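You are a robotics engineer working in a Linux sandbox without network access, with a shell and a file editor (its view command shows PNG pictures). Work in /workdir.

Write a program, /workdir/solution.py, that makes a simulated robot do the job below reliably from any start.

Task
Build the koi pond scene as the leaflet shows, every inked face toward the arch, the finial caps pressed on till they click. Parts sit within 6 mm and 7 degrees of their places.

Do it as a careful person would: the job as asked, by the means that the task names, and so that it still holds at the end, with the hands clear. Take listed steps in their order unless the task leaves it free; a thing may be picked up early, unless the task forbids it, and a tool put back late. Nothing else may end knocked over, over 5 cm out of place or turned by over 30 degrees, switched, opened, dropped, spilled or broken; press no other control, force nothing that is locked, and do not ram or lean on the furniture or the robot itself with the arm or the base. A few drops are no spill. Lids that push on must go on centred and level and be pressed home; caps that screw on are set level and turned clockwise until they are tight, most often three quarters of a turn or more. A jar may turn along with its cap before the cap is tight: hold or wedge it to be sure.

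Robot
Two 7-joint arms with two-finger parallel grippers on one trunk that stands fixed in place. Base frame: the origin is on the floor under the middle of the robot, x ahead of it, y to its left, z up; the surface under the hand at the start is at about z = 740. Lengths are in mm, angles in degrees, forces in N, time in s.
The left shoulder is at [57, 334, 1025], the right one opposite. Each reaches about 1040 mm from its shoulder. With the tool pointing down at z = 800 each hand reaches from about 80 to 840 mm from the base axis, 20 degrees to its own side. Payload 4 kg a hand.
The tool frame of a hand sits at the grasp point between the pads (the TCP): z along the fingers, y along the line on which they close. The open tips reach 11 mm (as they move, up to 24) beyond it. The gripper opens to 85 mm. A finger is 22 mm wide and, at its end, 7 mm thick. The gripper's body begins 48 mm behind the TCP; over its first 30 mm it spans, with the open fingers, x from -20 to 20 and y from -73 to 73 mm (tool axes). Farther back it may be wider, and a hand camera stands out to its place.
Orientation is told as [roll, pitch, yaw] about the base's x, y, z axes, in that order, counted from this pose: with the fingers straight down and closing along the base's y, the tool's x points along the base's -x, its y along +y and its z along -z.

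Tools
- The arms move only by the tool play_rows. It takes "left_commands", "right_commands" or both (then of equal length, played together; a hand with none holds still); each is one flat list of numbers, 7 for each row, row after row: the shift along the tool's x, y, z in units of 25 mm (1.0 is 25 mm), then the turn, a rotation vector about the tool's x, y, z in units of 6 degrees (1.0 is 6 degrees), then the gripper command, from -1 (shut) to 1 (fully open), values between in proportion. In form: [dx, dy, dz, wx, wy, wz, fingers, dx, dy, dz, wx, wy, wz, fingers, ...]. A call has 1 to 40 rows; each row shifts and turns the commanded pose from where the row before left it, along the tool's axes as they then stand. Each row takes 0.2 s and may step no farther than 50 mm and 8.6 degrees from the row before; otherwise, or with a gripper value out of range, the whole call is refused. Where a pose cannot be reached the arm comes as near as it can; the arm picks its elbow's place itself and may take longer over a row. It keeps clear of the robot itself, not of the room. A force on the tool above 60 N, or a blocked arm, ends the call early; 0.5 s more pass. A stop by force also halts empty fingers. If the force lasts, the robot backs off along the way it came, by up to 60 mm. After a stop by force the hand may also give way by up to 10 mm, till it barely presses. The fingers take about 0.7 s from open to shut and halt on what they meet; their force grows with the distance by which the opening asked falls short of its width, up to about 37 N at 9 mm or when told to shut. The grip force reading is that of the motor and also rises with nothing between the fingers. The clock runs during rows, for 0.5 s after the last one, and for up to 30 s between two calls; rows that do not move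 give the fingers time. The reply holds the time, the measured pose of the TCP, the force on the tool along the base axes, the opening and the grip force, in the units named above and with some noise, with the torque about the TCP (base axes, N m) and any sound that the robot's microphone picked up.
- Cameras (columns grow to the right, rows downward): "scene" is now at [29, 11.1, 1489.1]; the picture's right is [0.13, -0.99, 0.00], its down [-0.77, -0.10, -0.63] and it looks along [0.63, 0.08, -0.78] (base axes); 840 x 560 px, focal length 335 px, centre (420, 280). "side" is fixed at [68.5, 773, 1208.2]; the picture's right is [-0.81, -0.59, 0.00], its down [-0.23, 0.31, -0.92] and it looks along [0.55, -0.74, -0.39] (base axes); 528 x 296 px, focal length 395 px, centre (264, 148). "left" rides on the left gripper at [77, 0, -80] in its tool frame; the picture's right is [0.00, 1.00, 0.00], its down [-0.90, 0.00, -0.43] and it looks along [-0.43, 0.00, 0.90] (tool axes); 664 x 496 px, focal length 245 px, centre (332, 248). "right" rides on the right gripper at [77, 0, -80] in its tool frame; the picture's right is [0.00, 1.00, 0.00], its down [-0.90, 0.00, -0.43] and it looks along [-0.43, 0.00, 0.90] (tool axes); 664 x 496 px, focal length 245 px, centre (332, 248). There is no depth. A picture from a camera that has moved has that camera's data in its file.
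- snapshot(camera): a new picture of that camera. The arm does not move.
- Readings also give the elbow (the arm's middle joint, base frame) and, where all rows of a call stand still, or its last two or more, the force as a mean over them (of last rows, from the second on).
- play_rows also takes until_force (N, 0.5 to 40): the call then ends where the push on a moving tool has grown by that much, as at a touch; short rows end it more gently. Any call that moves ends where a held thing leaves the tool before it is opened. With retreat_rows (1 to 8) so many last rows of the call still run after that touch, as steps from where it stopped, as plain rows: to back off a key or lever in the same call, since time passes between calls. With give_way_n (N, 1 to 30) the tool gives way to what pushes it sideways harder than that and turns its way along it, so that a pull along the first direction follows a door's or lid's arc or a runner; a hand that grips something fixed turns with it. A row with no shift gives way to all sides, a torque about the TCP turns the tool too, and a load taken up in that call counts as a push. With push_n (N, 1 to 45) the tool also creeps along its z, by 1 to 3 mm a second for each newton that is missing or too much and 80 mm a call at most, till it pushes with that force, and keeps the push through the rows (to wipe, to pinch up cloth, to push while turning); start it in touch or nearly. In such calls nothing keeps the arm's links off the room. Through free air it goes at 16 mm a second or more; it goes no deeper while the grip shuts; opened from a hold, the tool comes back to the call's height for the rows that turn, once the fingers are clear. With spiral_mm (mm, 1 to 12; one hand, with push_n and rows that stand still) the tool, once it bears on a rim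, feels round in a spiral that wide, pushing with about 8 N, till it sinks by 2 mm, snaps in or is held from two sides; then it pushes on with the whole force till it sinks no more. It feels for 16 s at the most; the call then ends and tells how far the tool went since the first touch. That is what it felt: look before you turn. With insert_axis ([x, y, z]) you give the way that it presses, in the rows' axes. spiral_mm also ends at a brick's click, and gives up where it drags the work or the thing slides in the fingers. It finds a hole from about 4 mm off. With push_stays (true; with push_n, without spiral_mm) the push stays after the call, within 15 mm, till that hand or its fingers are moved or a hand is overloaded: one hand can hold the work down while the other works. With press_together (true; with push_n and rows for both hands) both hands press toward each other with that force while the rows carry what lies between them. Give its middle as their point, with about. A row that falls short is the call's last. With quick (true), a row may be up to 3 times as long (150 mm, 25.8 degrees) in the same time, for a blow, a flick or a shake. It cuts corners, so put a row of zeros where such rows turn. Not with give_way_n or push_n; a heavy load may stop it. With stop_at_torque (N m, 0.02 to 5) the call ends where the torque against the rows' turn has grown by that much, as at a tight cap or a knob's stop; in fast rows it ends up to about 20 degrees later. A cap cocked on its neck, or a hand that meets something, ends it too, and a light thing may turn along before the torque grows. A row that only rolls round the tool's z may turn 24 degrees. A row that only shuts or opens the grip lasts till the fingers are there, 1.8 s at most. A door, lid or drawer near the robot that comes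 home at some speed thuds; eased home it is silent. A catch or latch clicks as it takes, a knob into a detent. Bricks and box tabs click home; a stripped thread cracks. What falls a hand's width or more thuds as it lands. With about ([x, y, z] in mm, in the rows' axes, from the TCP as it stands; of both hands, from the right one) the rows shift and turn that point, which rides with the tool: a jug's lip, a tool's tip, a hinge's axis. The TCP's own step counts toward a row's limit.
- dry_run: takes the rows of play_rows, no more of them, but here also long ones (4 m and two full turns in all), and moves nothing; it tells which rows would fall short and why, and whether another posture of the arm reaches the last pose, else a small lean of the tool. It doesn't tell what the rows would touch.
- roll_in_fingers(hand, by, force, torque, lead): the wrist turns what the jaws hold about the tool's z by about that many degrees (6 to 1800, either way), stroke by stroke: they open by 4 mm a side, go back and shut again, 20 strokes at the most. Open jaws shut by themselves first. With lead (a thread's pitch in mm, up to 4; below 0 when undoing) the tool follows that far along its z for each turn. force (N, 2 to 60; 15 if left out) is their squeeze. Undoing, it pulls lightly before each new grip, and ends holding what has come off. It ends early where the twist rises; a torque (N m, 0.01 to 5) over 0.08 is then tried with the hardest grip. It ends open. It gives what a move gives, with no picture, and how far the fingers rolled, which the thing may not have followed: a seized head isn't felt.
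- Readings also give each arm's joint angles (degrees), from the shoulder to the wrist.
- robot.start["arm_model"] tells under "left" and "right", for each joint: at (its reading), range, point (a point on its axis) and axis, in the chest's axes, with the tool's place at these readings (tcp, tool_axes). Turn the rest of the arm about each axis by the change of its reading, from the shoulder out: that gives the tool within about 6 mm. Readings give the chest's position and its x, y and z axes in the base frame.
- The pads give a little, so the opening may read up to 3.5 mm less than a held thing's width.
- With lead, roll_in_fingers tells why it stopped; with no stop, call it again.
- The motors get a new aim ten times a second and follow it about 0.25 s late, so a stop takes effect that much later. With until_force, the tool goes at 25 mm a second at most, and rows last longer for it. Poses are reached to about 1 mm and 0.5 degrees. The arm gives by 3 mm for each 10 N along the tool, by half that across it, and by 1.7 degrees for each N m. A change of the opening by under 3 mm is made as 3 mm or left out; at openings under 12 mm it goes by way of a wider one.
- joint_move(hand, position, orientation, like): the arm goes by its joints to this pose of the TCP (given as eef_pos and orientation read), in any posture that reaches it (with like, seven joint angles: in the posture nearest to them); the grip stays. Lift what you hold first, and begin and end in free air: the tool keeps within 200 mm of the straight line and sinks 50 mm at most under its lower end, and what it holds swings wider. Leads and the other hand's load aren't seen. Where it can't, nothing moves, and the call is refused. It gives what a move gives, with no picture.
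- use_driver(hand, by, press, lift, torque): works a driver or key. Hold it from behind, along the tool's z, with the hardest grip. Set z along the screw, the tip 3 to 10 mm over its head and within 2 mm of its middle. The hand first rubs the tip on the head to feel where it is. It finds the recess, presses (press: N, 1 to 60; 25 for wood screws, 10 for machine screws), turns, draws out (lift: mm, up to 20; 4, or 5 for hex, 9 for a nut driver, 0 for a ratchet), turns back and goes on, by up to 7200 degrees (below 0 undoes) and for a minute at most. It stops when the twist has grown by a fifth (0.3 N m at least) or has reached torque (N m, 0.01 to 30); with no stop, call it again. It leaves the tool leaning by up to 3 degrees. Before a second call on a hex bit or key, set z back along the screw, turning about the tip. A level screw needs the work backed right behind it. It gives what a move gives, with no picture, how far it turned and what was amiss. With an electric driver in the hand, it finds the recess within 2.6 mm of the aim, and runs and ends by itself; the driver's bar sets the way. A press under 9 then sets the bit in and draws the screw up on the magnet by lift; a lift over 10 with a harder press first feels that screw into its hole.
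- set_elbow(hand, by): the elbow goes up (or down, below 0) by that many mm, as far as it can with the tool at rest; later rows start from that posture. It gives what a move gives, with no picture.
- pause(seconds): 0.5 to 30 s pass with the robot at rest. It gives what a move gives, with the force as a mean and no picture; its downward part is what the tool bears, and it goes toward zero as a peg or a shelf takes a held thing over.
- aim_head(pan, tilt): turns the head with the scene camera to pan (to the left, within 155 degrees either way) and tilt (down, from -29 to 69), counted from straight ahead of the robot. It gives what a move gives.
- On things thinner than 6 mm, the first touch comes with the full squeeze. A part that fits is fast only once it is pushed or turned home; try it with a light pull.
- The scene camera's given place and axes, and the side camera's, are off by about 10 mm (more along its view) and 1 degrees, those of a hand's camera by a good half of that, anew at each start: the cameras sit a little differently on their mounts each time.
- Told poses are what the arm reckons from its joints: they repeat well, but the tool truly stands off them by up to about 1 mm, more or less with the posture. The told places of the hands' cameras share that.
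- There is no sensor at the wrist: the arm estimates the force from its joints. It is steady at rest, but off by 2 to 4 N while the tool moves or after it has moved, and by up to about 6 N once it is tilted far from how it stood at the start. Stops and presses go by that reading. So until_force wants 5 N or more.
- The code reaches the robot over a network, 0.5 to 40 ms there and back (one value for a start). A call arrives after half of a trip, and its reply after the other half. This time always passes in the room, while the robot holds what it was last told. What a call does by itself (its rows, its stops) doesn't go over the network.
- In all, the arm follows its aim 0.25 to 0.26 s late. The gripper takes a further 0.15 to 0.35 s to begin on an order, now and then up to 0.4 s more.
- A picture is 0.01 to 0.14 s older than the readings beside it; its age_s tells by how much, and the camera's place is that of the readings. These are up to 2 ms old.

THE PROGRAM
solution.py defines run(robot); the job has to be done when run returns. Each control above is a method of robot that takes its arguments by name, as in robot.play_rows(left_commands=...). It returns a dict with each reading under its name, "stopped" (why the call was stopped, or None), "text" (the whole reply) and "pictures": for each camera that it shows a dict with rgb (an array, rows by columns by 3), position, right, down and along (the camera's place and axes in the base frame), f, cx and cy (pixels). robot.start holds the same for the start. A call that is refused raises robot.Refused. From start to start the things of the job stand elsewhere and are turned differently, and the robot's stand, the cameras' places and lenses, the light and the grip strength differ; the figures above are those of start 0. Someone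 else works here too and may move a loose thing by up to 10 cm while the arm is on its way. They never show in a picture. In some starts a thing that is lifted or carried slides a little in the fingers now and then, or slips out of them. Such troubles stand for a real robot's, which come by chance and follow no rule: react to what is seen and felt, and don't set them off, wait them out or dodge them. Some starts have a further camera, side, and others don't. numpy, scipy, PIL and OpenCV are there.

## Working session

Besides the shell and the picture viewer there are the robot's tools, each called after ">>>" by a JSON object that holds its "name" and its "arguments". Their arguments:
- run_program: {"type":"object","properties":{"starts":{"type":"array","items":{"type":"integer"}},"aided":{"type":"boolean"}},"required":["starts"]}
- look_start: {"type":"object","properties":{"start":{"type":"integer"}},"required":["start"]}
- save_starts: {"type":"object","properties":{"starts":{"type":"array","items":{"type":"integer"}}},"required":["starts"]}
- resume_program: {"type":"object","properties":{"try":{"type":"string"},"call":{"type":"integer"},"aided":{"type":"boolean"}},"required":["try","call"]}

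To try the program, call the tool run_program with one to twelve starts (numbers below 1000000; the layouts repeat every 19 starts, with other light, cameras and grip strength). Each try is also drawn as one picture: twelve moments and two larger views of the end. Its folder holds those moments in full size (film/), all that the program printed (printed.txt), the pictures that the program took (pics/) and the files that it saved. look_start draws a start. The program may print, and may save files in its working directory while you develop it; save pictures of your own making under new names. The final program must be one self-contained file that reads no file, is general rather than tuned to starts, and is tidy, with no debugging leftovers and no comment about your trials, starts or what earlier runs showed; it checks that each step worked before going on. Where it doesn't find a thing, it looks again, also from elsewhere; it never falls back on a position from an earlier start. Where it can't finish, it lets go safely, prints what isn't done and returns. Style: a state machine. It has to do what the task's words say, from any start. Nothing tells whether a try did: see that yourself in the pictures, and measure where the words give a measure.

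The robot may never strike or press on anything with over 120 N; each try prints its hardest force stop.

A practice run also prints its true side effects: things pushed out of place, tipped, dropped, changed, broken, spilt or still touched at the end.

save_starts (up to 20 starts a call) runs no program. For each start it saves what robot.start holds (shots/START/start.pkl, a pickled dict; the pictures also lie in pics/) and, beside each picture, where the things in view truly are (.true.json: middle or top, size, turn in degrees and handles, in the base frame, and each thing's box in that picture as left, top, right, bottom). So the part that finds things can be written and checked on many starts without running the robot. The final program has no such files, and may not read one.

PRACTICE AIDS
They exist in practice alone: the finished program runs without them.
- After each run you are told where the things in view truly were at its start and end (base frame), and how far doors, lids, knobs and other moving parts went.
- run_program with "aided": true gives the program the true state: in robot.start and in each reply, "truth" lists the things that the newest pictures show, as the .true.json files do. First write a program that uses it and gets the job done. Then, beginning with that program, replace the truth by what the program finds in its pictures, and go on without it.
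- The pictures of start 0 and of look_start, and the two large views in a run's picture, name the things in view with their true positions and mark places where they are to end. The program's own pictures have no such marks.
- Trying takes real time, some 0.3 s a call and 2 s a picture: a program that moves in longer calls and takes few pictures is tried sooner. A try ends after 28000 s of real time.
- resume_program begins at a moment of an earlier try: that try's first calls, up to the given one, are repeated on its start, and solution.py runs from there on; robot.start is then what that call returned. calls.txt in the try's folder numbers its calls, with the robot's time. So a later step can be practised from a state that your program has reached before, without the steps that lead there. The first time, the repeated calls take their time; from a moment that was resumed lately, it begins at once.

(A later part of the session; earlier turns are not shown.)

View /workdir/tmp/a.png

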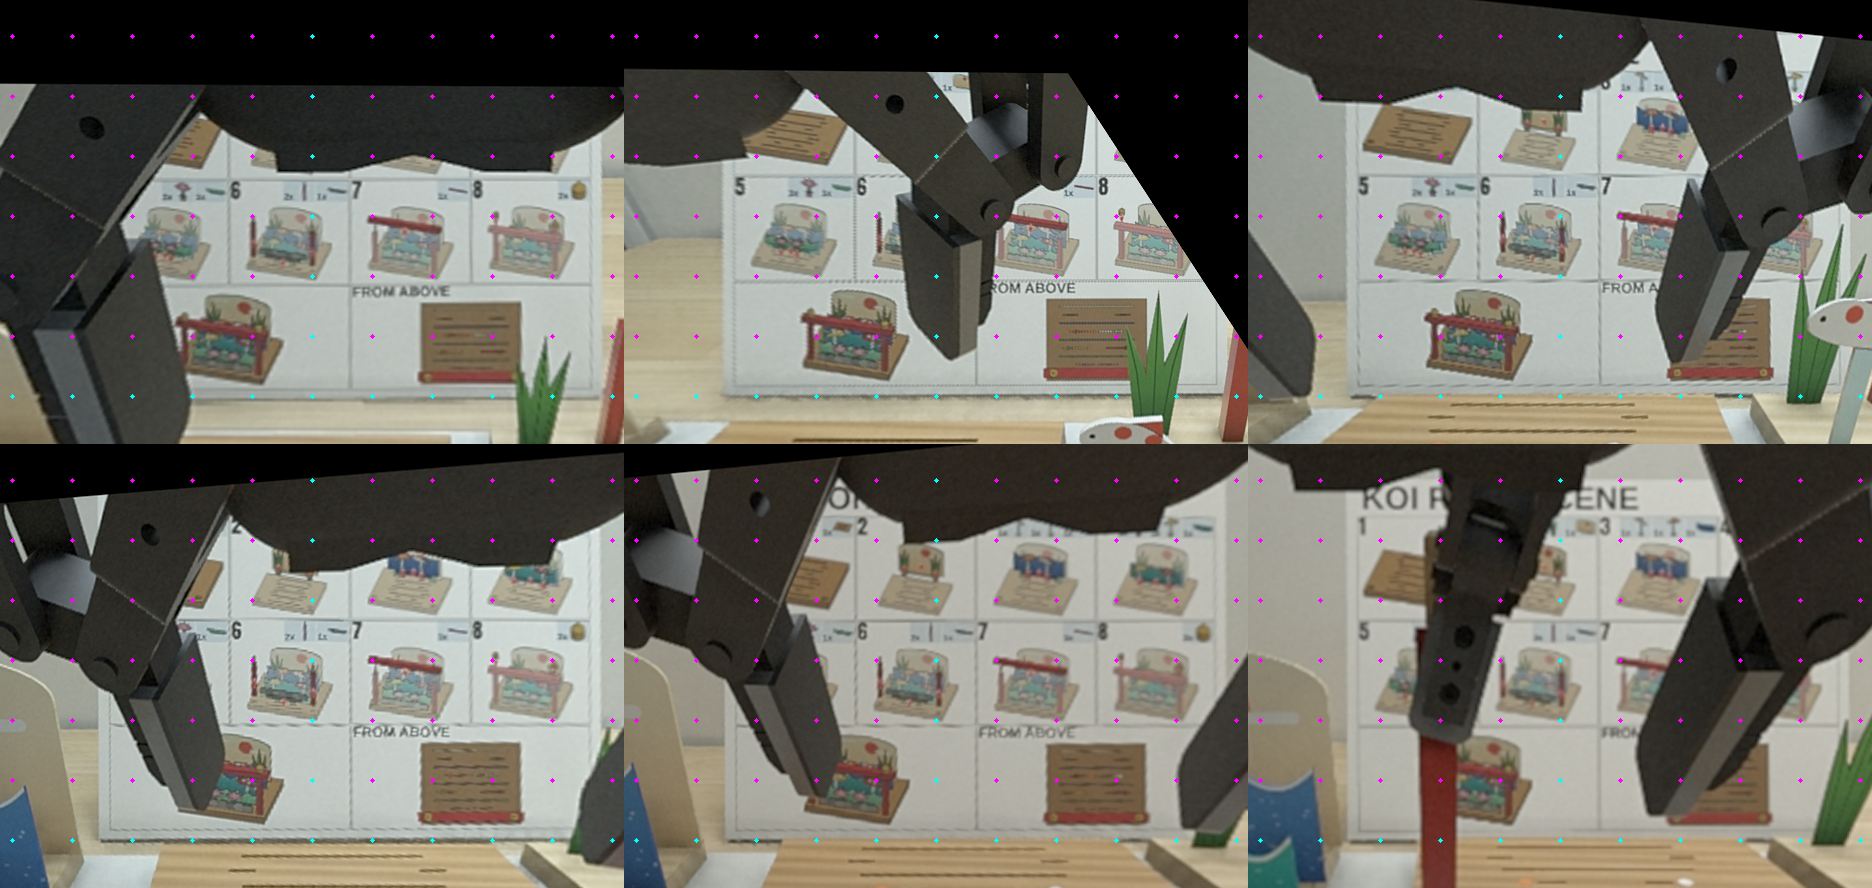

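```bash
cd /workdir; ls; wc -l src/* dev/*.py; cat src/a_geo.py src/b_vis.py
```

```text
dev
pics
runs
shots
solution.py
src
start0
tmp
   100 src/a_geo.py
   248 src/b_vis.py
   193 src/c_arm.py
   328 src/d_parts.py
   211 src/e_scene.py
   360 src/f_job.py
    52 dev/cal1.py
    52 dev/cal2.py
    53 dev/cal3.py
    46 dev/cal4.py
    27 dev/cal5.py
    24 dev/e1.py
    29 dev/e2.py
    46 dev/e3.py
    31 dev/e4.py
    18 dev/e5.py
    42 dev/e6.py
    23 dev/e7.py
     2 dev/ed.py
   124 dev/fake.py
    18 dev/g.py
    16 dev/gp.py
     2 dev/j1.py
    23 dev/j2.py
    58 dev/lib0.py
    98 dev/lib1.py
    61 dev/logv.py
     3 dev/mk.py
     6 dev/ov.py
    93 dev/rec.py
     4 dev/rr.py
    15 dev/t1.py
    21 dev/t2.py
    17 dev/t3.py
    28 dev/t4.py
    26 dev/t5.py
    22 dev/t6.py
    19 dev/t7.py
     5 dev/t8.py
    11 dev/t9.py
    15 dev/v.py
  2570 total
"""Builds the koi pond scene with two arms.

Lengths are in mm, angles in degrees. Poses are 4x4 matrices in the robot's base frame.
One hand carries a part while the camera of the other hand measures how it hangs over its place.
"""
import itertools
from types import SimpleNamespace

import cv2
import numpy as np
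from scipy.spatial import cKDTree
from scipy.spatial.transform import Rotation

inv = np.linalg.inv
norm = np.linalg.norm


# ---------------------------------------------------------------- geometry

def turn(v):
    """Rotation matrix (or matrices) of a rotation vector."""
    return Rotation.from_rotvec(np.array(v, float), degrees=True).as_matrix()


def turn_of(R):
    """Rotation vector of a rotation matrix or a pose."""
    return Rotation.from_matrix(R[:3, :3]).as_rotvec(degrees=True)


def frame(p=(0, 0, 0), R=np.eye(3)):
    T = np.eye(4)
    T[:3, :3], T[:3, 3] = R, p
    return T


def twist(v):
    """Pose (or poses) of a shift v[:3] and a rotation vector v[3:]."""
    v = np.asarray(v, float)
    T = np.zeros(v.shape[:-1] + (4, 4))
    T[..., :3, :3], T[..., :3, 3], T[..., 3, 3] = turn(v[..., 3:]), v[..., :3], 1
    return T


def shift(x=0.0, y=0.0, z=0.0):
    return frame((x, y, z))


def spin(x=0.0, y=0.0, z=0.0):
    return frame(R=turn((x, y, z)))


def put(T, X):
    """Points X as seen from outside the frame (or frames) T."""
    return np.asarray(X, float) @ np.swapaxes(T[..., :3, :3], -1, -2) + (T[..., None, :3, 3] if T.ndim > 2 else T[:3, 3])


def unit(v):
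    return v / np.maximum(norm(v, axis=-1, keepdims=True), 1e-9)


def span(low, high, step):
    return np.linspace(low, high, int(round((high - low) / step)) + 1)


def mesh(*axes):
    """All combinations of the values on the axes, one to a row."""
    return np.stack(np.meshgrid(*[np.atleast_1d(a).astype(float) for a in axes], indexing='ij'), -1).reshape(-1, len(axes))


def between(A, B, t):
    """The pose that share of the way from A to B."""
    return frame(A[:3, 3] + t * (B[:3, 3] - A[:3, 3]), A[:3, :3] @ turn(t * turn_of(inv(A) @ B)))


def apart(A, B):
    """The distance and the angle between two poses."""
    return norm(A[:3, 3] - B[:3, 3]), norm(turn_of(inv(A) @ B))


def box_cloud(box, step):
    """Points on a box, which is given by its low and its high corner."""
    X = mesh(*[span(low, high, min(step, high - low)) for low, high in zip(*box)])
    return X[((X == box[0]) | (X == box[1])).any(1)]


def boxes_hide(boxes, eye, X):
    """Which of the points lie behind any of the boxes."""
    d = np.where(np.abs(X - eye) < 1e-6, 1e-6, X - eye)
    a, b = (boxes[:, :1] - eye) / d, (boxes[:, 1:] - eye) / d
    near, far = np.minimum(a, b).max(2), np.maximum(a, b).min(2)
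    return ((near < far) & (near > 0) & (near < 1)).any(0)


DOWN = frame(R=np.diag([-1.0, 1.0, -1.0]))    # the tool with its fingers straight down


class Trouble(Exception):
    """A step did not work."""


# ---------------------------------------------------------------- pictures

class View:
    """A picture with its camera's pose."""

    def __init__(self, picture):
        u, _, vt = np.linalg.svd(np.array([picture['right'], picture['down'], picture['along']], float).T)
        self.told = self.pose = frame(picture['position'], u @ vt)
        self.rgb = np.asarray(picture['rgb'], np.float32)
        self.f, self.centre = picture['f'], np.array([picture['cx'], picture['cy']]) - 0.5
        self.white = np.full(3, 155.0)        # the mat's colour
        self.hands = []                       # the hands' inverse poses and boxes when it was taken

    @property
    def eye(self):
        return self.pose[:3, 3]

    def project(self, X, pose=None):
        q = put(inv(self.pose if pose is None else pose), X)
        return self.centre + self.f * q[..., :2] / np.maximum(q[..., 2:], 1.0)

    def inside(self, pixels, margin=3):
        return ((pixels > margin) & (pixels < np.array(self.rgb.shape[1::-1]) - 1 - margin)).all(-1)

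    def pick(self, pixels, image=None, method=cv2.INTER_LINEAR):
        """The image's values at a two-dimensional array of pixels."""
        return cv2.remap(self.rgb if image is None else image, np.clip(pixels, -9, 9999).astype(np.float32), None, method)

    def colours(self, X):
        """The colours at a two-dimensional array of points, where the mat's is (100, 100, 100)."""
        return self.pick(self.project(X)) * np.float32(100 / self.white)

    def edges(self, X, along, outward, reach, channel=None):
        """Looks for an edge up to `reach` pixels to either side of each point.

        `channel` weighs the colours so that they rise outward; without it any change of colour counts.
        Gives the pixels, the outward directions in the picture, the edges' offsets and their strengths.
        """
        pixels = self.project(X)
        t = unit(self.project(X + 0.1 * along) - pixels)
        n = t[:, ::-1] * (1, -1)
        n *= np.where(((self.project(X + 0.1 * outward) - pixels) * n).sum(1) < 0, -1, 1)[:, None]
        steps = span(-reach - 0.75, reach + 0.75, 0.25)
        line = pixels[:, None] + steps[None, :, None] * n[:, None]
        profile = np.mean([self.pick(line + k * t[:, None], method=cv2.INTER_CUBIC) for k in (-0.6, 0, 0.6)], 0)
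        slope = profile[:, 4:] - profile[:, :-4]
        slope = norm(slope, axis=2) if channel is None else (slope * channel[:, None]).sum(2)
        peaks = (slope[:, 1:-1] >= slope[:, :-2]) & (slope[:, 1:-1] >= slope[:, 2:])
        i = np.argmax(np.where(peaks, slope[:, 1:-1], 0) * np.exp(-0.5 * (steps[3:-3] / reach) ** 2), 1)
        k = np.arange(len(i))
        before, top, after = slope[k, i], slope[k, i + 1], slope[k, i + 2]
        offset = steps[i + 3] + 0.125 * np.clip((before - after) / np.minimum(before - 2 * top + after, -1e-6), -1, 1)
        return pixels, n, offset, top * peaks[k, i] * self.inside(pixels, reach + 2)


def robust_fit(residuals, start, information, mean, rounds=4):
    """Least squares with a Gaussian prior that sets outliers aside; gives the answer and its information."""
    x = np.array(start, float)
    r = residuals(x)
    J = np.stack([(residuals(x + 0.01 * e) - r) / 0.01 for e in np.eye(len(x))], 1)
    for k in range(rounds + 1):
        weight = 1 / (1 + (r / (1.0 if k > 1 else 3.0)) ** 2)
        H = information + J.T @ (J * weight[:, None])
        x -= np.linalg.solve(H, J.T @ (weight * r) + information @ (x - mean))
        r = residuals(x)
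    return x, H


# ---------------------------------------------------------------- the base and the calibration

PITCH = 19.0                                  # between the rows of slots; row 0 is at the back
BASE_SIZE = np.array([188.0, 230.0, 20.0])
SOCKETS = [(-76.0, 99.0), (-76.0, -99.0)]
HOLES = ([((4 - row) * PITCH, 0.0, 3.7, 121.2) for row in range(0, 9, 2)]
         + [((4 - row) * PITCH, s * y, 3.7, 17.2) for row, y in ((1, 60), (3, 32), (5, 50), (7, 26)) for s in (1, -1)]
         + [(x, y, 14.8, 14.8) for x, y in SOCKETS])


def hole_edges():
    """Points on the rims of the base's holes, in facing pairs, with their outward directions and their holes."""
    rows = []
    for k, (x, y, dx, dy) in enumerate(HOLES):
        for t in span(-0.5, 0.5, 1 / max(4, dy // 9))[1:-1]:
            rows += [(x + s * dx / 2, y + t * dy, 0, s, 0, 0, k) for s in (1, -1)]
        for t in (-0.25, 0, 0.25) if dx > 10 else (0, 0):
            rows += [(x + t * dx, y + s * dy / 2, 0, 0, s, 0, k) for s in (1, -1)]
    rows = np.array(rows, float)
    return rows[:, :3], rows[:, 3:6], rows[:, 6].astype(int)


def border_edges():
    """Points on the border of the base's top, with their outward directions."""
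    N = np.repeat([[1.0, 0, 0], [-1, 0, 0], [0, 1, 0], [0, -1, 0]], 14, 0)
    t = np.tile(span(-0.92, 0.92, 1.84 / 13), 4)[:, None]
    return (N + t * np.cross(N, (0, 0, 1))) * BASE_SIZE / 2, N


def find_base(view, top):
    """The base's rough pose from its pattern of slots, or None; `top` is about the height of its top."""
    best, scale = (0.55, None), 2.0
    filled = cv2.morphologyEx(view.rgb, cv2.MORPH_CLOSE, np.ones((9, 9), np.uint8))
    wood = (filled[..., 0] > 1.3 * filled[..., 2] + 10) & (filled[..., 1] > 0.55 * filled[..., 0])
    slots = np.clip(np.log((filled[..., 0] + 10) / (view.rgb[..., 0] + 10)) - 0.1, 0, 0.5) * wood
    pattern = np.zeros((1200, 1200), np.float32)
    for x, y, dx, dy in HOLES:
        cv2.rectangle(pattern, np.int32(4 * np.array([y - dy / 2, x - dx / 2]) + 600), np.int32(4 * np.array([y + dy / 2, x + dx / 2]) + 599), 1.0, -1)
    pattern = cv2.GaussianBlur(cv2.resize(pattern, (150, 150), interpolation=cv2.INTER_AREA), (0, 0), 0.8)
    xs, ys = span(200, 1000, scale), span(-500, 500, scale)
    for z in top + span(-30, 30, 10):
        floor = cv2.GaussianBlur(view.pick(view.project(mesh(xs, ys, z)).reshape(len(xs), len(ys), 2), slots), (0, 0), 0.6)
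        floor += 0.03 * (np.indices(floor.shape).sum(0) % 2).astype(np.float32)   # so that bare ground scores low
        for yaw in span(-24, 24, 2):
            turned = cv2.warpAffine(pattern, cv2.getRotationMatrix2D((74.5, 74.5), -yaw, 1), (150, 150))[22:128, 15:135]
            _, score, _, (j, i) = cv2.minMaxLoc(cv2.matchTemplate(floor, turned, cv2.TM_CCOEFF_NORMED))
            if score > best[0]:
                best = score, np.array([xs[i] + 52.5 * scale, ys[j] + 59.5 * scale, z, yaw])
    return best[1]


class Tracker:
    """A Kalman filter for the base's place and for what is amiss in the told poses.

    For each arm it holds the camera's error on its mount, the offsets of the seven joints, and
    a small remainder that lasts only while the arm stays near its posture.
    """
    MOUNT, JOINTS, REMAINDER = np.arange(6), np.arange(6, 13), np.arange(13, 19)
    BASE = np.arange(38, 42)
    SPREAD = np.array([4.0] * 3 + [0.6] * 3 + [0.12] * 7 + [0.25] * 3 + [0.04] * 3)

    def __init__(self):
        self.x = np.zeros(42)
        self.P = np.diag(np.r_[self.SPREAD, self.SPREAD, np.ones(4)] ** 2)
        self.postures = {}
        self.placed = False
        self.filled = set()                   # holes that hold a part
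        self.hidden = lambda view, X: np.zeros(len(X), bool)
        self.whites = {}                      # the mat's colour in each camera
        self.support = self.expected = 0      # how many edges agreed in the last picture, and how many should have

    @staticmethod
    def base_at(v):
        return shift(*v[:3]) @ spin(z=v[3])

    @property
    def base(self):
        return self.base_at(self.x[self.BASE])

    @property
    def agrees(self):
        """Whether the last picture showed the base where it is thought to be."""
        return self.support >= max(20, 0.5 * self.expected)

    def place_base(self, v):
        self.x[self.BASE], self.placed = v, True
        self.P[self.BASE, :] = self.P[:, self.BASE] = 0
        self.loosen(8.0, 2.0)
        self.P[40, 40] = 10.0 ** 2

    def loosen(self, distance, angle):
        """The base may have slid."""
        self.P[self.BASE, self.BASE] += np.array([distance, distance, 0, angle]) ** 2

    def follow(self, arm):
        """Lets the remainder fade as the arm changes its posture; gives the arm's place in the state."""
        first, q = 19 * (arm.side < 0), arm.read('joint angles')
        keep = np.exp(-(norm(q - self.postures.setdefault(arm.name, q)) / 40) ** 2)
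        if keep < 0.9:
            i = first + self.REMAINDER
            self.x[i] *= keep
            self.P[i, :] *= keep
            self.P[:, i] *= keep
            self.P[i, i] += (1 - keep ** 2) * self.SPREAD[self.REMAINDER] ** 2
            self.postures[arm.name] = q
        return first

    def error_of(self, v, joints, tcp):
        points, axes = joints
        offsets, remainder = v[self.JOINTS], v[self.REMAINDER]
        d = np.radians(offsets) @ np.cross(axes, tcp - points) + remainder[:3]
        return frame(tcp + d, turn(offsets @ axes + remainder[3:])) @ frame(-tcp)

    def arm_error(self, arm):
        first = self.follow(arm)
        return self.error_of(self.x[first:first + 19], arm.joints(), arm.read('eef_pos'))

    def measure(self, view, base, reach):
        """The base's edges in a picture: points in the base's frame, their pixels and their directions there,
        and how many points should have been in sight."""
        X, N, hole = hole_edges()
        border, out = border_edges()
        facing = ((put(inv(base), view.eye) - border) * out).sum(1) > 0
        border[facing, 2] = -BASE_SIZE[2]
        channel = np.vstack([np.tile([0.7, 0.3, 0], (len(X), 1)), np.tile([-1.0, 0, 1], (len(border), 1))])
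        m, X, N = len(X), np.vstack([X, border]), np.vstack([N, out]) @ base[:3, :3].T
        pixels, n, offset, strength = view.edges(put(base, X), np.cross(N, (0, 0, 1)), N, reach, channel)
        beside = view.pick((pixels + (offset + np.r_[np.full(m, 2.0), np.full(len(X) - m, -2.5)])[:, None] * n)[None])[0]
        in_sight = view.inside(pixels, reach + 2) & ~self.hidden(view, put(base, X))
        in_sight[:m] &= ~np.isin(hole, list(self.filled))
        good = in_sight & (strength > 0.09 * beside[:, 0] + 2) & (beside[:, 0] > 1.15 * beside[:, 2] + 5)
        good[:m] = np.repeat(good[:m].reshape(-1, 2).all(1), 2)
        offset[:m] -= np.repeat(offset[:m].reshape(-1, 2).mean(1), 2)
        offset[m:] += np.where(facing, 0.7, 0.15)     # shade makes the border seem to lie farther in
        return X[good], (pixels + offset[:, None] * n)[good], n[good], in_sight.sum()

    def update(self, arm, view):
        """Fits the base in a picture and sets the picture's true pose."""
        first = self.follow(arm)
        joints, tcp = arm.joints(), arm.read('eef_pos')
        marks = mesh((-60, 60), (-60, 60), 0)

        def camera(x):
            v = x[first:first + 19]
            return self.error_of(v, joints, tcp) @ view.told @ twist(v[self.MOUNT])

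        def corners(x):
            return view.project(put(self.base_at(x[self.BASE]), marks), camera(x)).ravel()

        view.pose, view.white = camera(self.x), self.whites.get(arm.name, view.white)
        self.support = self.expected = 0
        if not self.placed:
            return
        x, information = self.x, inv(self.P)
        J = np.stack([(corners(x + 0.01 * e) - corners(x)) / 0.01 for e in np.eye(42)], 1)
        doubt = np.sqrt(np.diag(J @ self.P @ J.T).max())
        rough = find_base(view, x[40]) if doubt > 3 and not self.filled else None
        if rough is not None:
            seen = view.project(put(self.base_at(rough), marks)).ravel()
            x, _ = robust_fit(lambda x: (corners(x) - seen) / 3, x, information, self.x)
        for reach in [r for r in (6, 4) if r < 3 * doubt] + [3, 2, 1.5]:
            view.pose = camera(x)
            X, pixels, n, self.expected = self.measure(view, self.base_at(x[self.BASE]), reach)
            if len(X) < 12:
                break

            def residuals(x):
                return ((view.project(put(self.base_at(x[self.BASE]), X), camera(x)) - pixels) * n).sum(1) / (0.2 * reach)
            x, H = robust_fit(residuals, x, information, self.x)
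        else:
            self.support = int((np.abs(residuals(x)) < 1.5).sum())
        if self.agrees:
            self.x, self.P = x, inv(H)
        view.pose = camera(self.x)
        if self.agrees and self.support > 150 and arm.name not in self.whites:
            border, out = border_edges()
            mat = view.pick(view.project(put(self.base, border + 12 * out - (0, 0, BASE_SIZE[2])))[None])[0]
            view.white = self.whites[arm.name] = np.median(mat[mat[:, 2] >= np.median(mat[:, 2])], 0)
```

```bash
cd /workdir; cat src/c_arm.py src/d_parts.py
```

```text
# ---------------------------------------------------------------- arms

TIP = 24.0                                    # from the grasp point to the shut fingertips
OPEN = 85.0
WRIST = 309.0                                 # from the grasp point back to the wrist's centre
REACH = (270.0, 730.0)                        # usable distances from the shoulder to the wrist's centre
CAMERA = frame((77, 0, -80), turn((0, -25.3, 0)) @ turn((0, 0, 90)))   # a hand camera in the tool frame
EASY = np.array([-5.0, 35, -40, 80, 25, 70, 120])                      # joint angles with the elbow up and out


def tip_at(opening):
    return TIP - 13 * (opening / OPEN) ** 2


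def hand_boxes(opening):
    """Boxes that hold the hand, as their low and high corners in the tool frame."""
    h, tip = opening / 2, tip_at(opening)
    boxes = [((-20, -min(h + 60, 73), -80), (20, min(h + 60, 73), -48)), ((-38, -45, -120), (38, 45, -80)),
             ((38, -47, -122), (100, 47, -78)), ((-47, -47, -165), (80, 47, -120)), ((-50, -50, -360), (50, 50, -165))]
    for x, inner, outer, back, front in ((11, h, h + 7.5, tip - 6, tip), (11, h, h + 13, tip - 38, tip - 6),
                                         (15, h, h + 28, tip - 44, tip - 38), (20, 0.7 * h, h + 36, tip - 54, tip - 44),
                                         (20, 0.3 * h, h + 48, -48, tip - 54)):
        outer = min(outer, 73)
        boxes += [((-x, inner, back), (x, outer, front)), ((-x, -outer, back), (x, -inner, front))]
    return np.array(boxes, float)


def looking(point, distance, elevation, azimuth):
    """The tool pose at which the hand camera faces a point; at azimuth 0 it looks along x."""
    level = frame(R=np.array([[0, 0, 1], [1, 0, 0], [0, 1, 0]], float))
    return frame(point) @ spin(z=azimuth) @ spin(y=elevation) @ shift(-distance) @ level @ inv(CAMERA)


class Arm:
    """One arm: its readings, its calibrated pose and its moves."""

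    def __init__(self, rig, name):
        self.rig, self.name = rig, name
        self.side = 1 if name == 'left' else -1
        self.model = {key: np.array(rig.robot.start['arm_model'][name][key], float)
                      for key in ('at', 'range', 'point', 'axis', 'tcp', 'tool_axes')}
        self.chest = frame(rig.state['chest position'], np.array(rig.state['chest axes'], float).T)
        self.aim = self.told
        self.width = self.opening

    def read(self, key):
        return np.array(self.rig.state[f'{self.name}_{key}'], float)

    @property
    def opening(self):
        return float(self.read('opening'))

    @property
    def told(self):
        R = Rotation.from_euler('xyz', self.read('orientation'), degrees=True).as_matrix()
        return frame(self.read('eef_pos'), R) @ DOWN

    @property
    def error(self):
        """What turns a told pose into the true one, in the present posture."""
        return self.rig.tracker.arm_error(self)

    @property
    def pose(self):
        return self.error @ self.told

    def chain(self, q):
        """The tool's pose at these joint angles, a point on each joint's axis, and the axes."""
        T, points, axes = self.chest, [], []
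        turns = turn(unit(self.model['axis']) * (q - self.model['at'])[:, None])
        for point, axis, R in zip(self.model['point'], unit(self.model['axis']), turns):
            points.append(put(T, point))
            axes.append(T[:3, :3] @ axis)
            T = T @ frame(point - R @ point, R)
        return T @ frame(self.model['tcp'], self.model['tool_axes'].T), np.array(points), np.array(axes)

    def joints(self):
        return self.chain(self.read('joint angles'))[1:]

    def posture(self, T, q):
        """Joint angles near q that reach a pose, and how many degrees they keep from their limits; -1 if there are none."""
        low, high = self.model['range'].T
        for k in range(40):
            tool, points, axes = self.chain(q)
            miss = np.r_[T[:3, 3] - tool[:3, 3], 5 * turn_of(T @ inv(tool))]
            if k > 8 and norm(miss) < 1:
                return q, np.minimum(q - low, high - q).min()
            J = np.vstack([np.radians(np.cross(axes, tool[:3, 3] - points)).T, 5 * axes.T])
            undo = J.T @ inv(J @ J.T + 0.02 * np.eye(6))
            ease = np.clip(low + 30 - q, 0, None) - np.clip(q - high + 30, 0, None) + (EASY - q) * np.eye(7)[2] * 0.3
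            step = undo @ miss + (ease - undo @ J @ ease) * (k < 20)
            q = np.clip(q + step / max(1, np.abs(step).max() / 25), low, high)
        return q, -1.0

    def best_posture(self, T):
        """The posture with the elbow up that reaches a pose most easily."""
        seeds = [np.r_[EASY[:4], wrist] for wrist in ((25, 70, 120), (25, 70, 0), (25, 70, -120), (-60, -50, 120), (-60, -50, -60))]
        return max((self.posture(T, q) for q in seeds), key=lambda found: min(found[1], 25) - 0.03 * norm((found[0] - EASY)[:6]))

    def slack(self, T):
        """How far the wrist stays inside its reach at this tool pose."""
        distance = norm(put(T, (0, 0, -WRIST)) - put(self.chest, (57, 334 * self.side, 0)))
        return min(distance - REACH[0], REACH[1] - distance)

    def rows(self, start, targets, step, angle):
        """Rows that lead the tool along straight lines through told poses."""
        rows = []
        for target in targets:
            d, w = target[:3, 3] - start[:3, 3], turn_of(inv(start) @ target)
            n = int(max(1, np.ceil(norm(d) / step), np.ceil(norm(w) / angle)))
            for i in range(n):
                R = start[:3, :3] @ turn(w * i / n)
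                rows.append([*(R.T @ d / n / 25), *(w / n / 6), np.clip(2 * self.width / OPEN - 1, -1, 1)])
            start = target
        return rows

    def commands(self, rows):
        return {f'{self.name}_commands': [float(v) for row in rows for v in row]}

    def play(self, rows, **options):
        """Plays rows; False if the robot stopped them."""
        for i in range(0, len(rows), 40):
            if self.rig.call('play_rows', **self.commands(rows[i:i + 40]), **options)['stopped']:
                self.aim = self.told
                return False
        return True

    def go(self, target, step=40.0, angle=8.0, **options):
        """Moves straight to a true pose; False if the robot stopped on the way or fell short."""
        target = inv(self.error) @ target
        rows, self.aim = self.rows(self.aim, [target], step, angle), target
        done = self.play(rows, **options)
        distance, angle = apart(self.aim, self.told)
        if distance > 5 or angle > 2.5:
            self.aim = self.told
            return False
        return done

    def steer(self, target, **options):
        """Like go, but makes up for how far the arm now stands off its aim."""
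        self.aim = self.told
        return self.go(target, **options)

    def swing(self, target, like):
        """Goes to a pose by the joints, into a posture like the given one."""
        angles = Rotation.from_matrix((target @ DOWN)[:3, :3]).as_euler('xyz', degrees=True)
        try:
            stopped = self.rig.call('joint_move', hand=self.name, position=target[:3, 3].tolist(),
                                    orientation=angles.tolist(), like=[float(v) for v in like])['stopped']
        except self.rig.robot.Refused:
            return False
        self.aim = self.told
        return not stopped

    def can_go(self, targets):
        if min(self.slack(T) for T in targets) < 0:
            return False
        try:
            return 'fall short' not in self.rig.robot.dry_run(**self.commands(self.rows(self.aim, targets, 1000, 45)))['text']
        except self.rig.robot.Refused:
            return False

    def grip(self, width):
        self.width = width
        self.play(self.rows(self.aim, [self.aim] * 2, 1, 1))

    def look(self):
        """A picture from this hand, which also refines the calibration and the base's place."""
        self.rig.call('pause', seconds=0.5)
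        view = View(self.rig.robot.snapshot(camera=self.name)['pictures'][self.name])
        view.hands = [(inv(arm.pose), hand_boxes(arm.opening)) for arm in self.rig.arms]
        self.rig.tracker.update(self, view)
        return view


class Rig:
    """The robot with its latest readings."""

    def __init__(self, robot):
        self.robot, self.state = robot, robot.start
        self.left, self.right = self.arms = Arm(self, 'left'), Arm(self, 'right')
        self.tracker = Tracker()
        self.clicks = 0

    def call(self, tool, **arguments):
        self.state = getattr(self.robot, tool)(**arguments)
        self.clicks += any(sound in self.state['text'] for sound in ('click', 'snap'))
        return self.state

    def other(self, arm):
        return self.right if arm is self.left else self.left


# ---------------------------------------------------------------- finding a part in a picture

INK = dict(beige=(88, 78, 62), sun=(80, 30, 22), blue=(20, 36, 55), teal=(15, 49, 47), green=(36, 58, 41),
           reed=(28, 46, 22), grey=(37, 36, 32), stalk=(68, 73, 69), white=(85, 80, 75), orange=(86, 42, 16),
           yellow=(88, 68, 17), red=(63, 18, 16), pink=(74, 43, 54), lacquer=(74, 24, 20), peg=(64, 48, 31),
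           gold=(74, 56, 14))                 # where the mat is (100, 100, 100)


def likeness(colours, inks):
    """How well colours agree with inks, from 0 to 1; they may be paler, lighter or darker."""
    a, b = colours + 2, np.asarray(inks, np.float32) + 2
    total, usual = a.sum(-1, keepdims=True), b.sum(-1, keepdims=True)
    tint, wanted = a / total - 1 / 3, b / usual - 1 / 3
    depth = norm(wanted, axis=-1)
    share = np.clip((tint * wanted).sum(-1) / depth ** 2, 0.6, 1.25)
    miss = ((tint - share[..., None] * wanted) ** 2).sum(-1) / (0.025 + 0.1 * depth) ** 2
    return np.exp(-0.5 * (miss + (np.log(total / usual)[..., 0] / 0.6) ** 2))


def trace(line, step):
    """Evenly spaced points along a line, with their directions."""
    d = np.diff(line, axis=0)
    ends = np.cumsum(norm(d, axis=1))
    n = max(1, round(ends[-1] / step))
    s = (np.arange(n) + 0.5) * ends[-1] / n
    i = np.searchsorted(ends, s)
    return line[i + 1] - unit(d[i]) * (ends[i] - s)[:, None], unit(d[i])


class Model:
    """A part's looks. A subclass gives `contour(eye)`, `hides(eye, X)`, a `cloud` of points and its main `ink`."""

    def outline(self, view, pose, hidden):
        """The contour's points in sight: outer and inner points, directions, one-pixel steps outward, inks."""
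        eye = put(inv(pose), view.eye)
        X, inner, along, out, inks = self.contour(eye)
        across = unit(np.cross(X - eye, along))
        across *= (np.sign((across * out).sum(1)) * norm(X - eye, axis=1) / view.f)[:, None]
        seen = view.inside(view.project(put(pose, X))) & ~hidden(view, put(pose, X))
        return [a[seen] for a in (X, inner, along, across, inks)]

    def scores(self, view, poses, hidden, gap=1.5, most=400):
        """For each of some like poses, the share of the contour with the right colour within and another without."""
        outline = self.outline(view, poses[len(poses) // 2], hidden)
        X, inner, _, across, inks = (a[::len(a) // most + 1] for a in outline)
        if len(X) < 10:
            return np.zeros(len(poses))
        result = []
        for some in np.array_split(poses, len(poses) // 4000 + 1):
            a, b = (view.colours(put(some, P)) for P in (inner - gap * across, X + gap * across))
            contrast = np.minimum(np.abs(a - b).sum(2) / (0.25 * a.sum(2) + 7), 1)
            result.append((likeness(a, inks) * contrast).mean(1))
        return np.concatenate(result)

    def refine(self, views, pose, free, hidden):
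        """Fits the contour to the edges in the pictures; `free` tells how far it may move along each axis of a twist."""
        start, v = pose, np.zeros(6)
        for reach in (2.5, 1.5, 1.5):
            found = []
            for view in views:
                X, inner, along, across, _ = self.outline(view, pose, hidden)
                if len(X):
                    R = pose[:3, :3].T
                    pixels, n, offset, strength = view.edges(put(pose, X), along @ R, across @ R, reach)
                    rim = np.abs(((X - inner) * across).sum(1)) / (across ** 2).sum(1)
                    found.append((view, X, pixels + offset[:, None] * n, n, np.clip(strength / 20, 0, 1) / (0.2 * reach + 0.5 * rim)))
            if not found:
                break

            def residuals(v):
                T = start @ twist(v * free)
                return np.concatenate([((view.project(put(T, X)) - pixels) * n).sum(1) * weight for view, X, pixels, n, weight in found])
            v, _ = robust_fit(residuals, v, np.eye(6), 0)
            pose = start @ twist(v * free)
        return pose

    def match(self, views, batches, free, hidden):
        """The best pose out of batches of like poses, refined in all the pictures, and its score in the first."""
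        view, leaders = views[0], []
        for poses in batches:
            scores = self.scores(view, poses, hidden, gap=2.2, most=70)
            leaders += [(scores[i], poses[i]) for i in np.argsort(-scores)[:4]]
        leaders.sort(key=lambda leader: -leader[0])
        fitted = [self.refine(views, pose, free, hidden) for _, pose in leaders[:4]]
        return max(((pose, self.scores(view, pose[None], hidden)[0]) for pose in fitted), key=lambda found: found[1])


class Flat(Model):
    """A board, 3 mm thick, whose inked face looks along -x.

    Its outline and the marks on its face are anticlockwise lines of (y, z), each with the ink that lies within.
    """
    HALF = 1.5

    def __init__(self, ink, outline, marks=()):
        self.ink = INK[ink]
        lines = [(name, np.c_[np.zeros(len(line)), line], k < len(outline)) for k, (name, line) in enumerate(outline + list(marks))]
        polygon = np.vstack([line for _, line, rim in lines if rim])
        self.low, self.high = polygon.min(0) - (self.HALF, 0, 0), polygon.max(0) + (self.HALF, 0, 0)
        step = 3.0 if np.ptp(polygon[:, 1]) > 100 else 2.0
        traced = [(*trace(line, step), INK[name], rim) for name, line, rim in lines if name]
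        self.points, self.along = (np.vstack([t[k] for t in traced]) for k in (0, 1))
        self.inks, self.rim = (np.array([t[k] for t in traced for _ in t[0]]) for k in (2, 3))
        self.out = np.cross(self.along, (1, 0, 0))
        self.face = cv2.fillPoly(np.zeros((400, 400), np.uint8), [np.int32(polygon[:, 1:].round() + 200)], 1)
        self.shadow = cv2.dilate(self.face, np.ones((5, 5), np.uint8))
        grid = mesh(0, span(-90, 90, 5), span(-15, 130, 5))
        face = np.vstack([grid[self.within(self.face, grid)], trace(polygon, 4.0)[0]])
        self.cloud = np.vstack([face - (self.HALF, 0, 0), face + (self.HALF, 0, 0)])

    @staticmethod
    def within(mask, X):
        i = np.clip(np.round(X[:, 1:]) + 200, 0, 399).astype(int)
        return mask[i[:, 1], i[:, 0]] > 0

    def hides(self, eye, X):
        behind = (X[:, 0] * eye[0] < 0) & (np.abs(X[:, 0]) > self.HALF + 1)
        t = eye[0] / np.where(behind, eye[0] - X[:, 0], 1)
        return behind & self.within(self.shadow, eye + t[:, None] * (X - eye))

    def contour(self, eye):
        front = np.array([np.sign(eye[0]) * self.HALF, 0, 0])
        side_shows = self.rim & (((eye - self.points) * self.out).sum(1) > 0)
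        return self.points + np.outer(np.where(side_shows, -1, 1), front), self.points + front, self.along, self.out, self.inks


class Solid(Model):
    """A part made of convex bodies, each given by its ink and its corners."""

    def __init__(self, *bodies):
        self.bodies = [(INK[ink], np.array(corners, float)) for ink, corners in bodies]
        self.ink = self.bodies[0][0]
        self.boxes = np.array([(corners.min(0), corners.max(0)) for _, corners in self.bodies])
        self.cloud = np.vstack([box_cloud(box, 5.0) if len(corners) == 8 else corners for box, (_, corners) in zip(self.boxes, self.bodies)])
        self.low, self.high = self.cloud.min(0), self.cloud.max(0)

    def hides(self, eye, X):
        return boxes_hide(self.boxes + [[-1], [1]], eye, X)

    def contour(self, eye):
        axes = np.linalg.svd([(self.low + self.high) / 2 - eye])[2]

        def flat(X):
            q = (X - eye) @ axes.T
            return np.float32(1000 * q[:, 1:] / q[:, :1])
        hulls = [corners[cv2.convexHull(flat(corners), returnPoints=False)[:, 0]] for _, corners in self.bodies]
        pieces = []
        for (ink, corners), hull in zip(self.bodies, hulls):
            X, along = trace(np.vstack([hull, hull[:1]]), np.clip(norm(self.high - self.low) / 50, 1, 4))
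            free = np.ones(len(X), bool)
            for other in (flat(other) for other in hulls if other is not hull):
                free &= [cv2.pointPolygonTest(other, (float(u), float(v)), True) < -4 for u, v in flat(X)]
            out, inner = X - hull.mean(0), X
            if len(corners) == 8:             # a box's face mirrors the room where it is seen at a slant
                arm = (X - corners.mean(0)) * (np.abs(along) < 0.5)
                facing = unit(eye - X) * np.sign(arm)
                inner = X - 2 * arm * (facing < 0) * (facing.max(1, keepdims=True) < 0.42)
            pieces.append([a[free] for a in (X, inner, along, out, np.tile(ink, (len(X), 1)))])
        return [np.vstack(a) for a in zip(*pieces)]


# ---------------------------------------------------------------- the kit
# A standing part's frame has its origin in the middle of the tab, level with the top of the board
# that it stands in; x points away from its inked face, y to the left and z up.

TAB = 13.5                                    # how deep the parts stand in their holes
RACK = 3.0                                    # how much lower the racks' tops are than the base's
POST_TOP, PEG_TOP = 115.0, 140.0
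BEAM_SIZE = np.array([22.0, 244.0, 16.0])
CAP_RADIUS = 9.7


def mirrored(points):
    return [(-y, z) for y, z in points[::-1]]


def oval(y, z, a, b, start, end):
    return [(y + a * np.cos(t), z + b * np.sin(t)) for t in np.radians(span(start, end, 15))]


def rings(*levels):
    return [(x, y, z) for radius, z in levels for x, y in oval(0, 0, radius, radius, 0, 345)]


def foot(width, tab):
    """A lower edge, from left to right in y, with its tab."""
    side = [(tab / 2 - 1, -TAB), (tab / 2, 3 - TAB), (tab / 2, 0), (width / 2, 0)]
    return mirrored(side) + side


def sky():
    return Flat('beige', [('beige', foot(172, 120) + oval(0, 100, 86, 25.5, 0, 180) + [(-86, 0)])],
                [('sun', oval(-18.5, 93.5, 19, 19, 30, 360))])


def wave(ink, height, scallops):
    crest = [(86 - 172 * t / scallops, height - 10 * abs(np.sin(np.pi * t))) for t in span(0, scallops, 0.125)]
    return Flat(ink, [(ink, crest[-1:] + foot(172, 120) + crest[:1]), (None, crest)], [(ink, [(y, z - 2.8) for y, z in crest])])


def pebbles():
    ys = span(-80.5, 80.5, 2.3)[::-1]
    tops = [12 + (13 if k % 2 else 10.5) * np.sqrt(np.clip(1 - ((ys - 22 * (k - 3)) / 14.5) ** 2, 0, 1)) for k in range(7)]
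    return Flat('grey', [('grey', foot(159, 120) + list(zip(ys, np.max(tops, 0))) + [(-79.5, 0)])])


def koi(ink, fins, rise, facing):
    body = [(5, 42.9), (14, 44.1), (22, 46.6), (27, 50.1), (28.3, 54.3), (27.4, 58.2), (23, 61.6), (17.4, 63.3), (10.8, 63.7), (4, 63.2)]
    lines = [(ink, body), (fins, [(4, 63.2), (-7.2, 64.6), (-7.9, 55.4)]), (ink, [(-7.9, 55.4), (-17.9, 43.2)]),
             (fins, [(-17.9, 43.2), (-29.2, 42.9), (-23.4, 37.4), (-20.9, 27.1), (-16.7, 37.1)]),
             (ink, [(-16.7, 37.1), (-11.4, 40.1), (-5, 41.9)])]
    lines = [(name, [(y, z + rise) for y, z in line]) for name, line in lines]
    lines += [('stalk', [(-5, 41.9 + rise), (-5, 9.5), (-10, 0)]), (ink, foot(20, 16)), ('stalk', [(10, 0), (5, 9.5), (5, 42.9 + rise)])]
    spots = [(fins, oval(y, z + rise, 3.7, 3.7, 0, 360)) for y, z in ((9.7, 58), (-3.8, 53.5))]
    if facing < 0:
        lines, spots = ([(name, mirrored(line)) for name, line in some[::-1]] for some in (lines, spots))
    return Flat(ink, lines, spots)


def lily():
    petals = [(4, 21), (10.3, 20), (17.3, 23.2), (22, 30.8), (13.4, 31.7), (13.7, 40.8), (5.3, 37.2), (0, 45.8)]
    stem = [(10, 0), (4, 8), (4, 21)]
    return Flat('pink', [('pink', foot(20, 16)), ('reed', stem), ('pink', petals + mirrored(petals[:-1])), ('reed', mirrored(stem))])


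def reed():
    blades = [(15.3, 59), (17.6, 86), (5.3, 49), (4.7, 67), (0, 108.5), (-4.9, 67), (-5.9, 58), (-17.4, 94), (-15.7, 63.5), (-11, 0)]
    return Flat('reed', [('reed', foot(22, 16) + blades)])


def post(bottom):
    peg = rings(*[(3.75, z) for z in span(POST_TOP, PEG_TOP - 2, 7)], (2.4, PEG_TOP))
    return Solid(('lacquer', mesh((-7, 7), (-7, 7), (bottom, POST_TOP))), ('peg', peg))


def beam():
    return Solid(('lacquer', mesh((-0.5, 0.5), (-0.5, 0.5), (0, 1)) * BEAM_SIZE))


def cap():
    return Solid(('gold', rings((CAP_RADIUS, 0), (CAP_RADIUS, 7), (CAP_RADIUS, 14), (4, 20))), ('gold', rings((4, 20), (0.7, 26))))


class Part:
    """A part of the kit and its seat in the base's frame.

    A subclass tells how thick it is between the fingers, how deep it goes in, how it may be held, which
    turns about z leave it the same, from where it is watched and along which axes it may slide in the grip.
    """
    turns = (0,)
    rests = ()                                # how it lies on the ground
    shown = None                              # its looks while it is not held, if they differ

    def __init__(self, name, model, seat, hole=None):
        self.name, self.model, self.seat, self.hole = name, model, seat, hole
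        self.shown = self.shown or model
        self.seen = None                      # where it was last seen
        self.seated = False


def pinch(y, z, lean, side):
    """The tool's pose with its fingertips at (0, y, z), closing along x and leaning toward one side."""
    return shift(0, y, z) @ spin(x=-side * lean) @ spin(z=90 * side) @ DOWN @ shift(z=-TIP)


class Cutout(Part):
    """A flat part that waits in a rack on one side of the base."""
    width, spare, depth, spots = 3.0, 17, TAB, [(225, 30, 0)]
    play = np.array([0, 3, 3, 3, 0, 0])

    def __init__(self, name, model, hole, side, hold, leans):
        super().__init__(name, model, shift(*HOLES[hole][:2]), hole)
        self.side, self.hold, self.leans = side, hold, leans

    def grasps(self, arm):
        return [pinch(*self.hold, lean, arm.side) for lean in self.leans if arm.side == self.side]


class Post(Cutout):
    width, spots = 14.0, [(230, 30, 0)]
    play = np.array([0.2, 3, 3, 3, 0, 0])
    shown = post(0)


class Beam(Part):
    width, spare, depth, spots = BEAM_SIZE[0], 14, PEG_TOP - POST_TOP, [(260, 15, -35), (260, 15, 35)]
    play = np.array([1, 3, 3, 2, 0, 0.4])
    rests = (np.eye(4),)

    def grasps(self, arm):
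        return [pinch(0, 2.5 + 11 * np.sin(np.radians(lean)), lean, arm.side) for lean in (10, 20, 0)]


class Cap(Part):
    width, spare, depth, spots = 2 * CAP_RADIUS, 8, PEG_TOP - POST_TOP - BEAM_SIZE[2], []
    turns = range(-105, 106, 15)
    rests = (shift(z=CAP_RADIUS) @ spin(y=90) @ shift(z=-9),)

    def grasps(self, arm):
        """Across the cap, leaning toward its point, which faces the hand's camera."""
        along = frame(R=np.array([[0, 0, 1], [0, -1, 0], [1, 0, 0]], float))
        return [shift(CAP_RADIUS - 1.5 - 11 * np.sin(np.radians(lean)), 0, 2 + 11 * np.cos(np.radians(lean))) @ spin(y=lean) @ along @ shift(z=-TIP)
                for lean in (20, 28, 12, 4)]


def kit():
    """The parts in the leaflet's order."""
    reeds, lilies, posts, caps = reed(), lily(), post(-TAB), cap()
    return [Cutout('left reed', reeds, 5, -1, (0, 58), (25, 35, 45, 55)),
            Cutout('right reed', reeds, 6, -1, (0, 62), (5, 12, 20, 28)),
            Cutout('sky', sky(), 0, 1, (8, 98), (20, 28, 36, 10)),
            Cutout('blue wave', wave('blue', 70, 4), 1, 1, (72, 44), (50, 58, 44)),
            Cutout('orange koi', koi('orange', 'white', 18, -1), 7, -1, (0, 66), (15, 25, 35, 45)),
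            Cutout('white koi', koi('white', 'sun', 18, 1), 8, -1, (0, 66), (5, 15, 25, 35)),
            Cutout('teal wave', wave('teal', 52.5, 5), 2, 1, (70, 28), (50, 58, 44)),
            Cutout('yellow koi', koi('yellow', 'white', 0, -1), 9, -1, (0, 48), (15, 25, 35, 45)),
            Cutout('red koi', koi('red', 'white', 0, 1), 10, -1, (0, 48), (5, 15, 25, 35)),
            Cutout('green wave', wave('green', 36.5, 6), 3, 1, (68, 15), (55, 48)),
            Cutout('left lily', lilies, 11, -1, (0, 27), (10, 20, 30, 40)),
            Cutout('right lily', lilies, 12, -1, (0, 27), (5, 15, 25, 35)),
            Cutout('pebbles', pebbles(), 4, 1, (62, 9), (25, 35, 15)),
            Post('left post', posts, 13, -1, (0, 80), (15, 25, 35, 45)),
            Post('right post', posts, 14, -1, (0, 80), (5, 15, 25)),
            Beam('beam', beam(), shift(SOCKETS[0][0], 0, POST_TOP)),
            Cap('left cap', caps, shift(*SOCKETS[0], POST_TOP + BEAM_SIZE[2])),
            Cap('right cap', caps, shift(*SOCKETS[1], POST_TOP + BEAM_SIZE[2]))]
```

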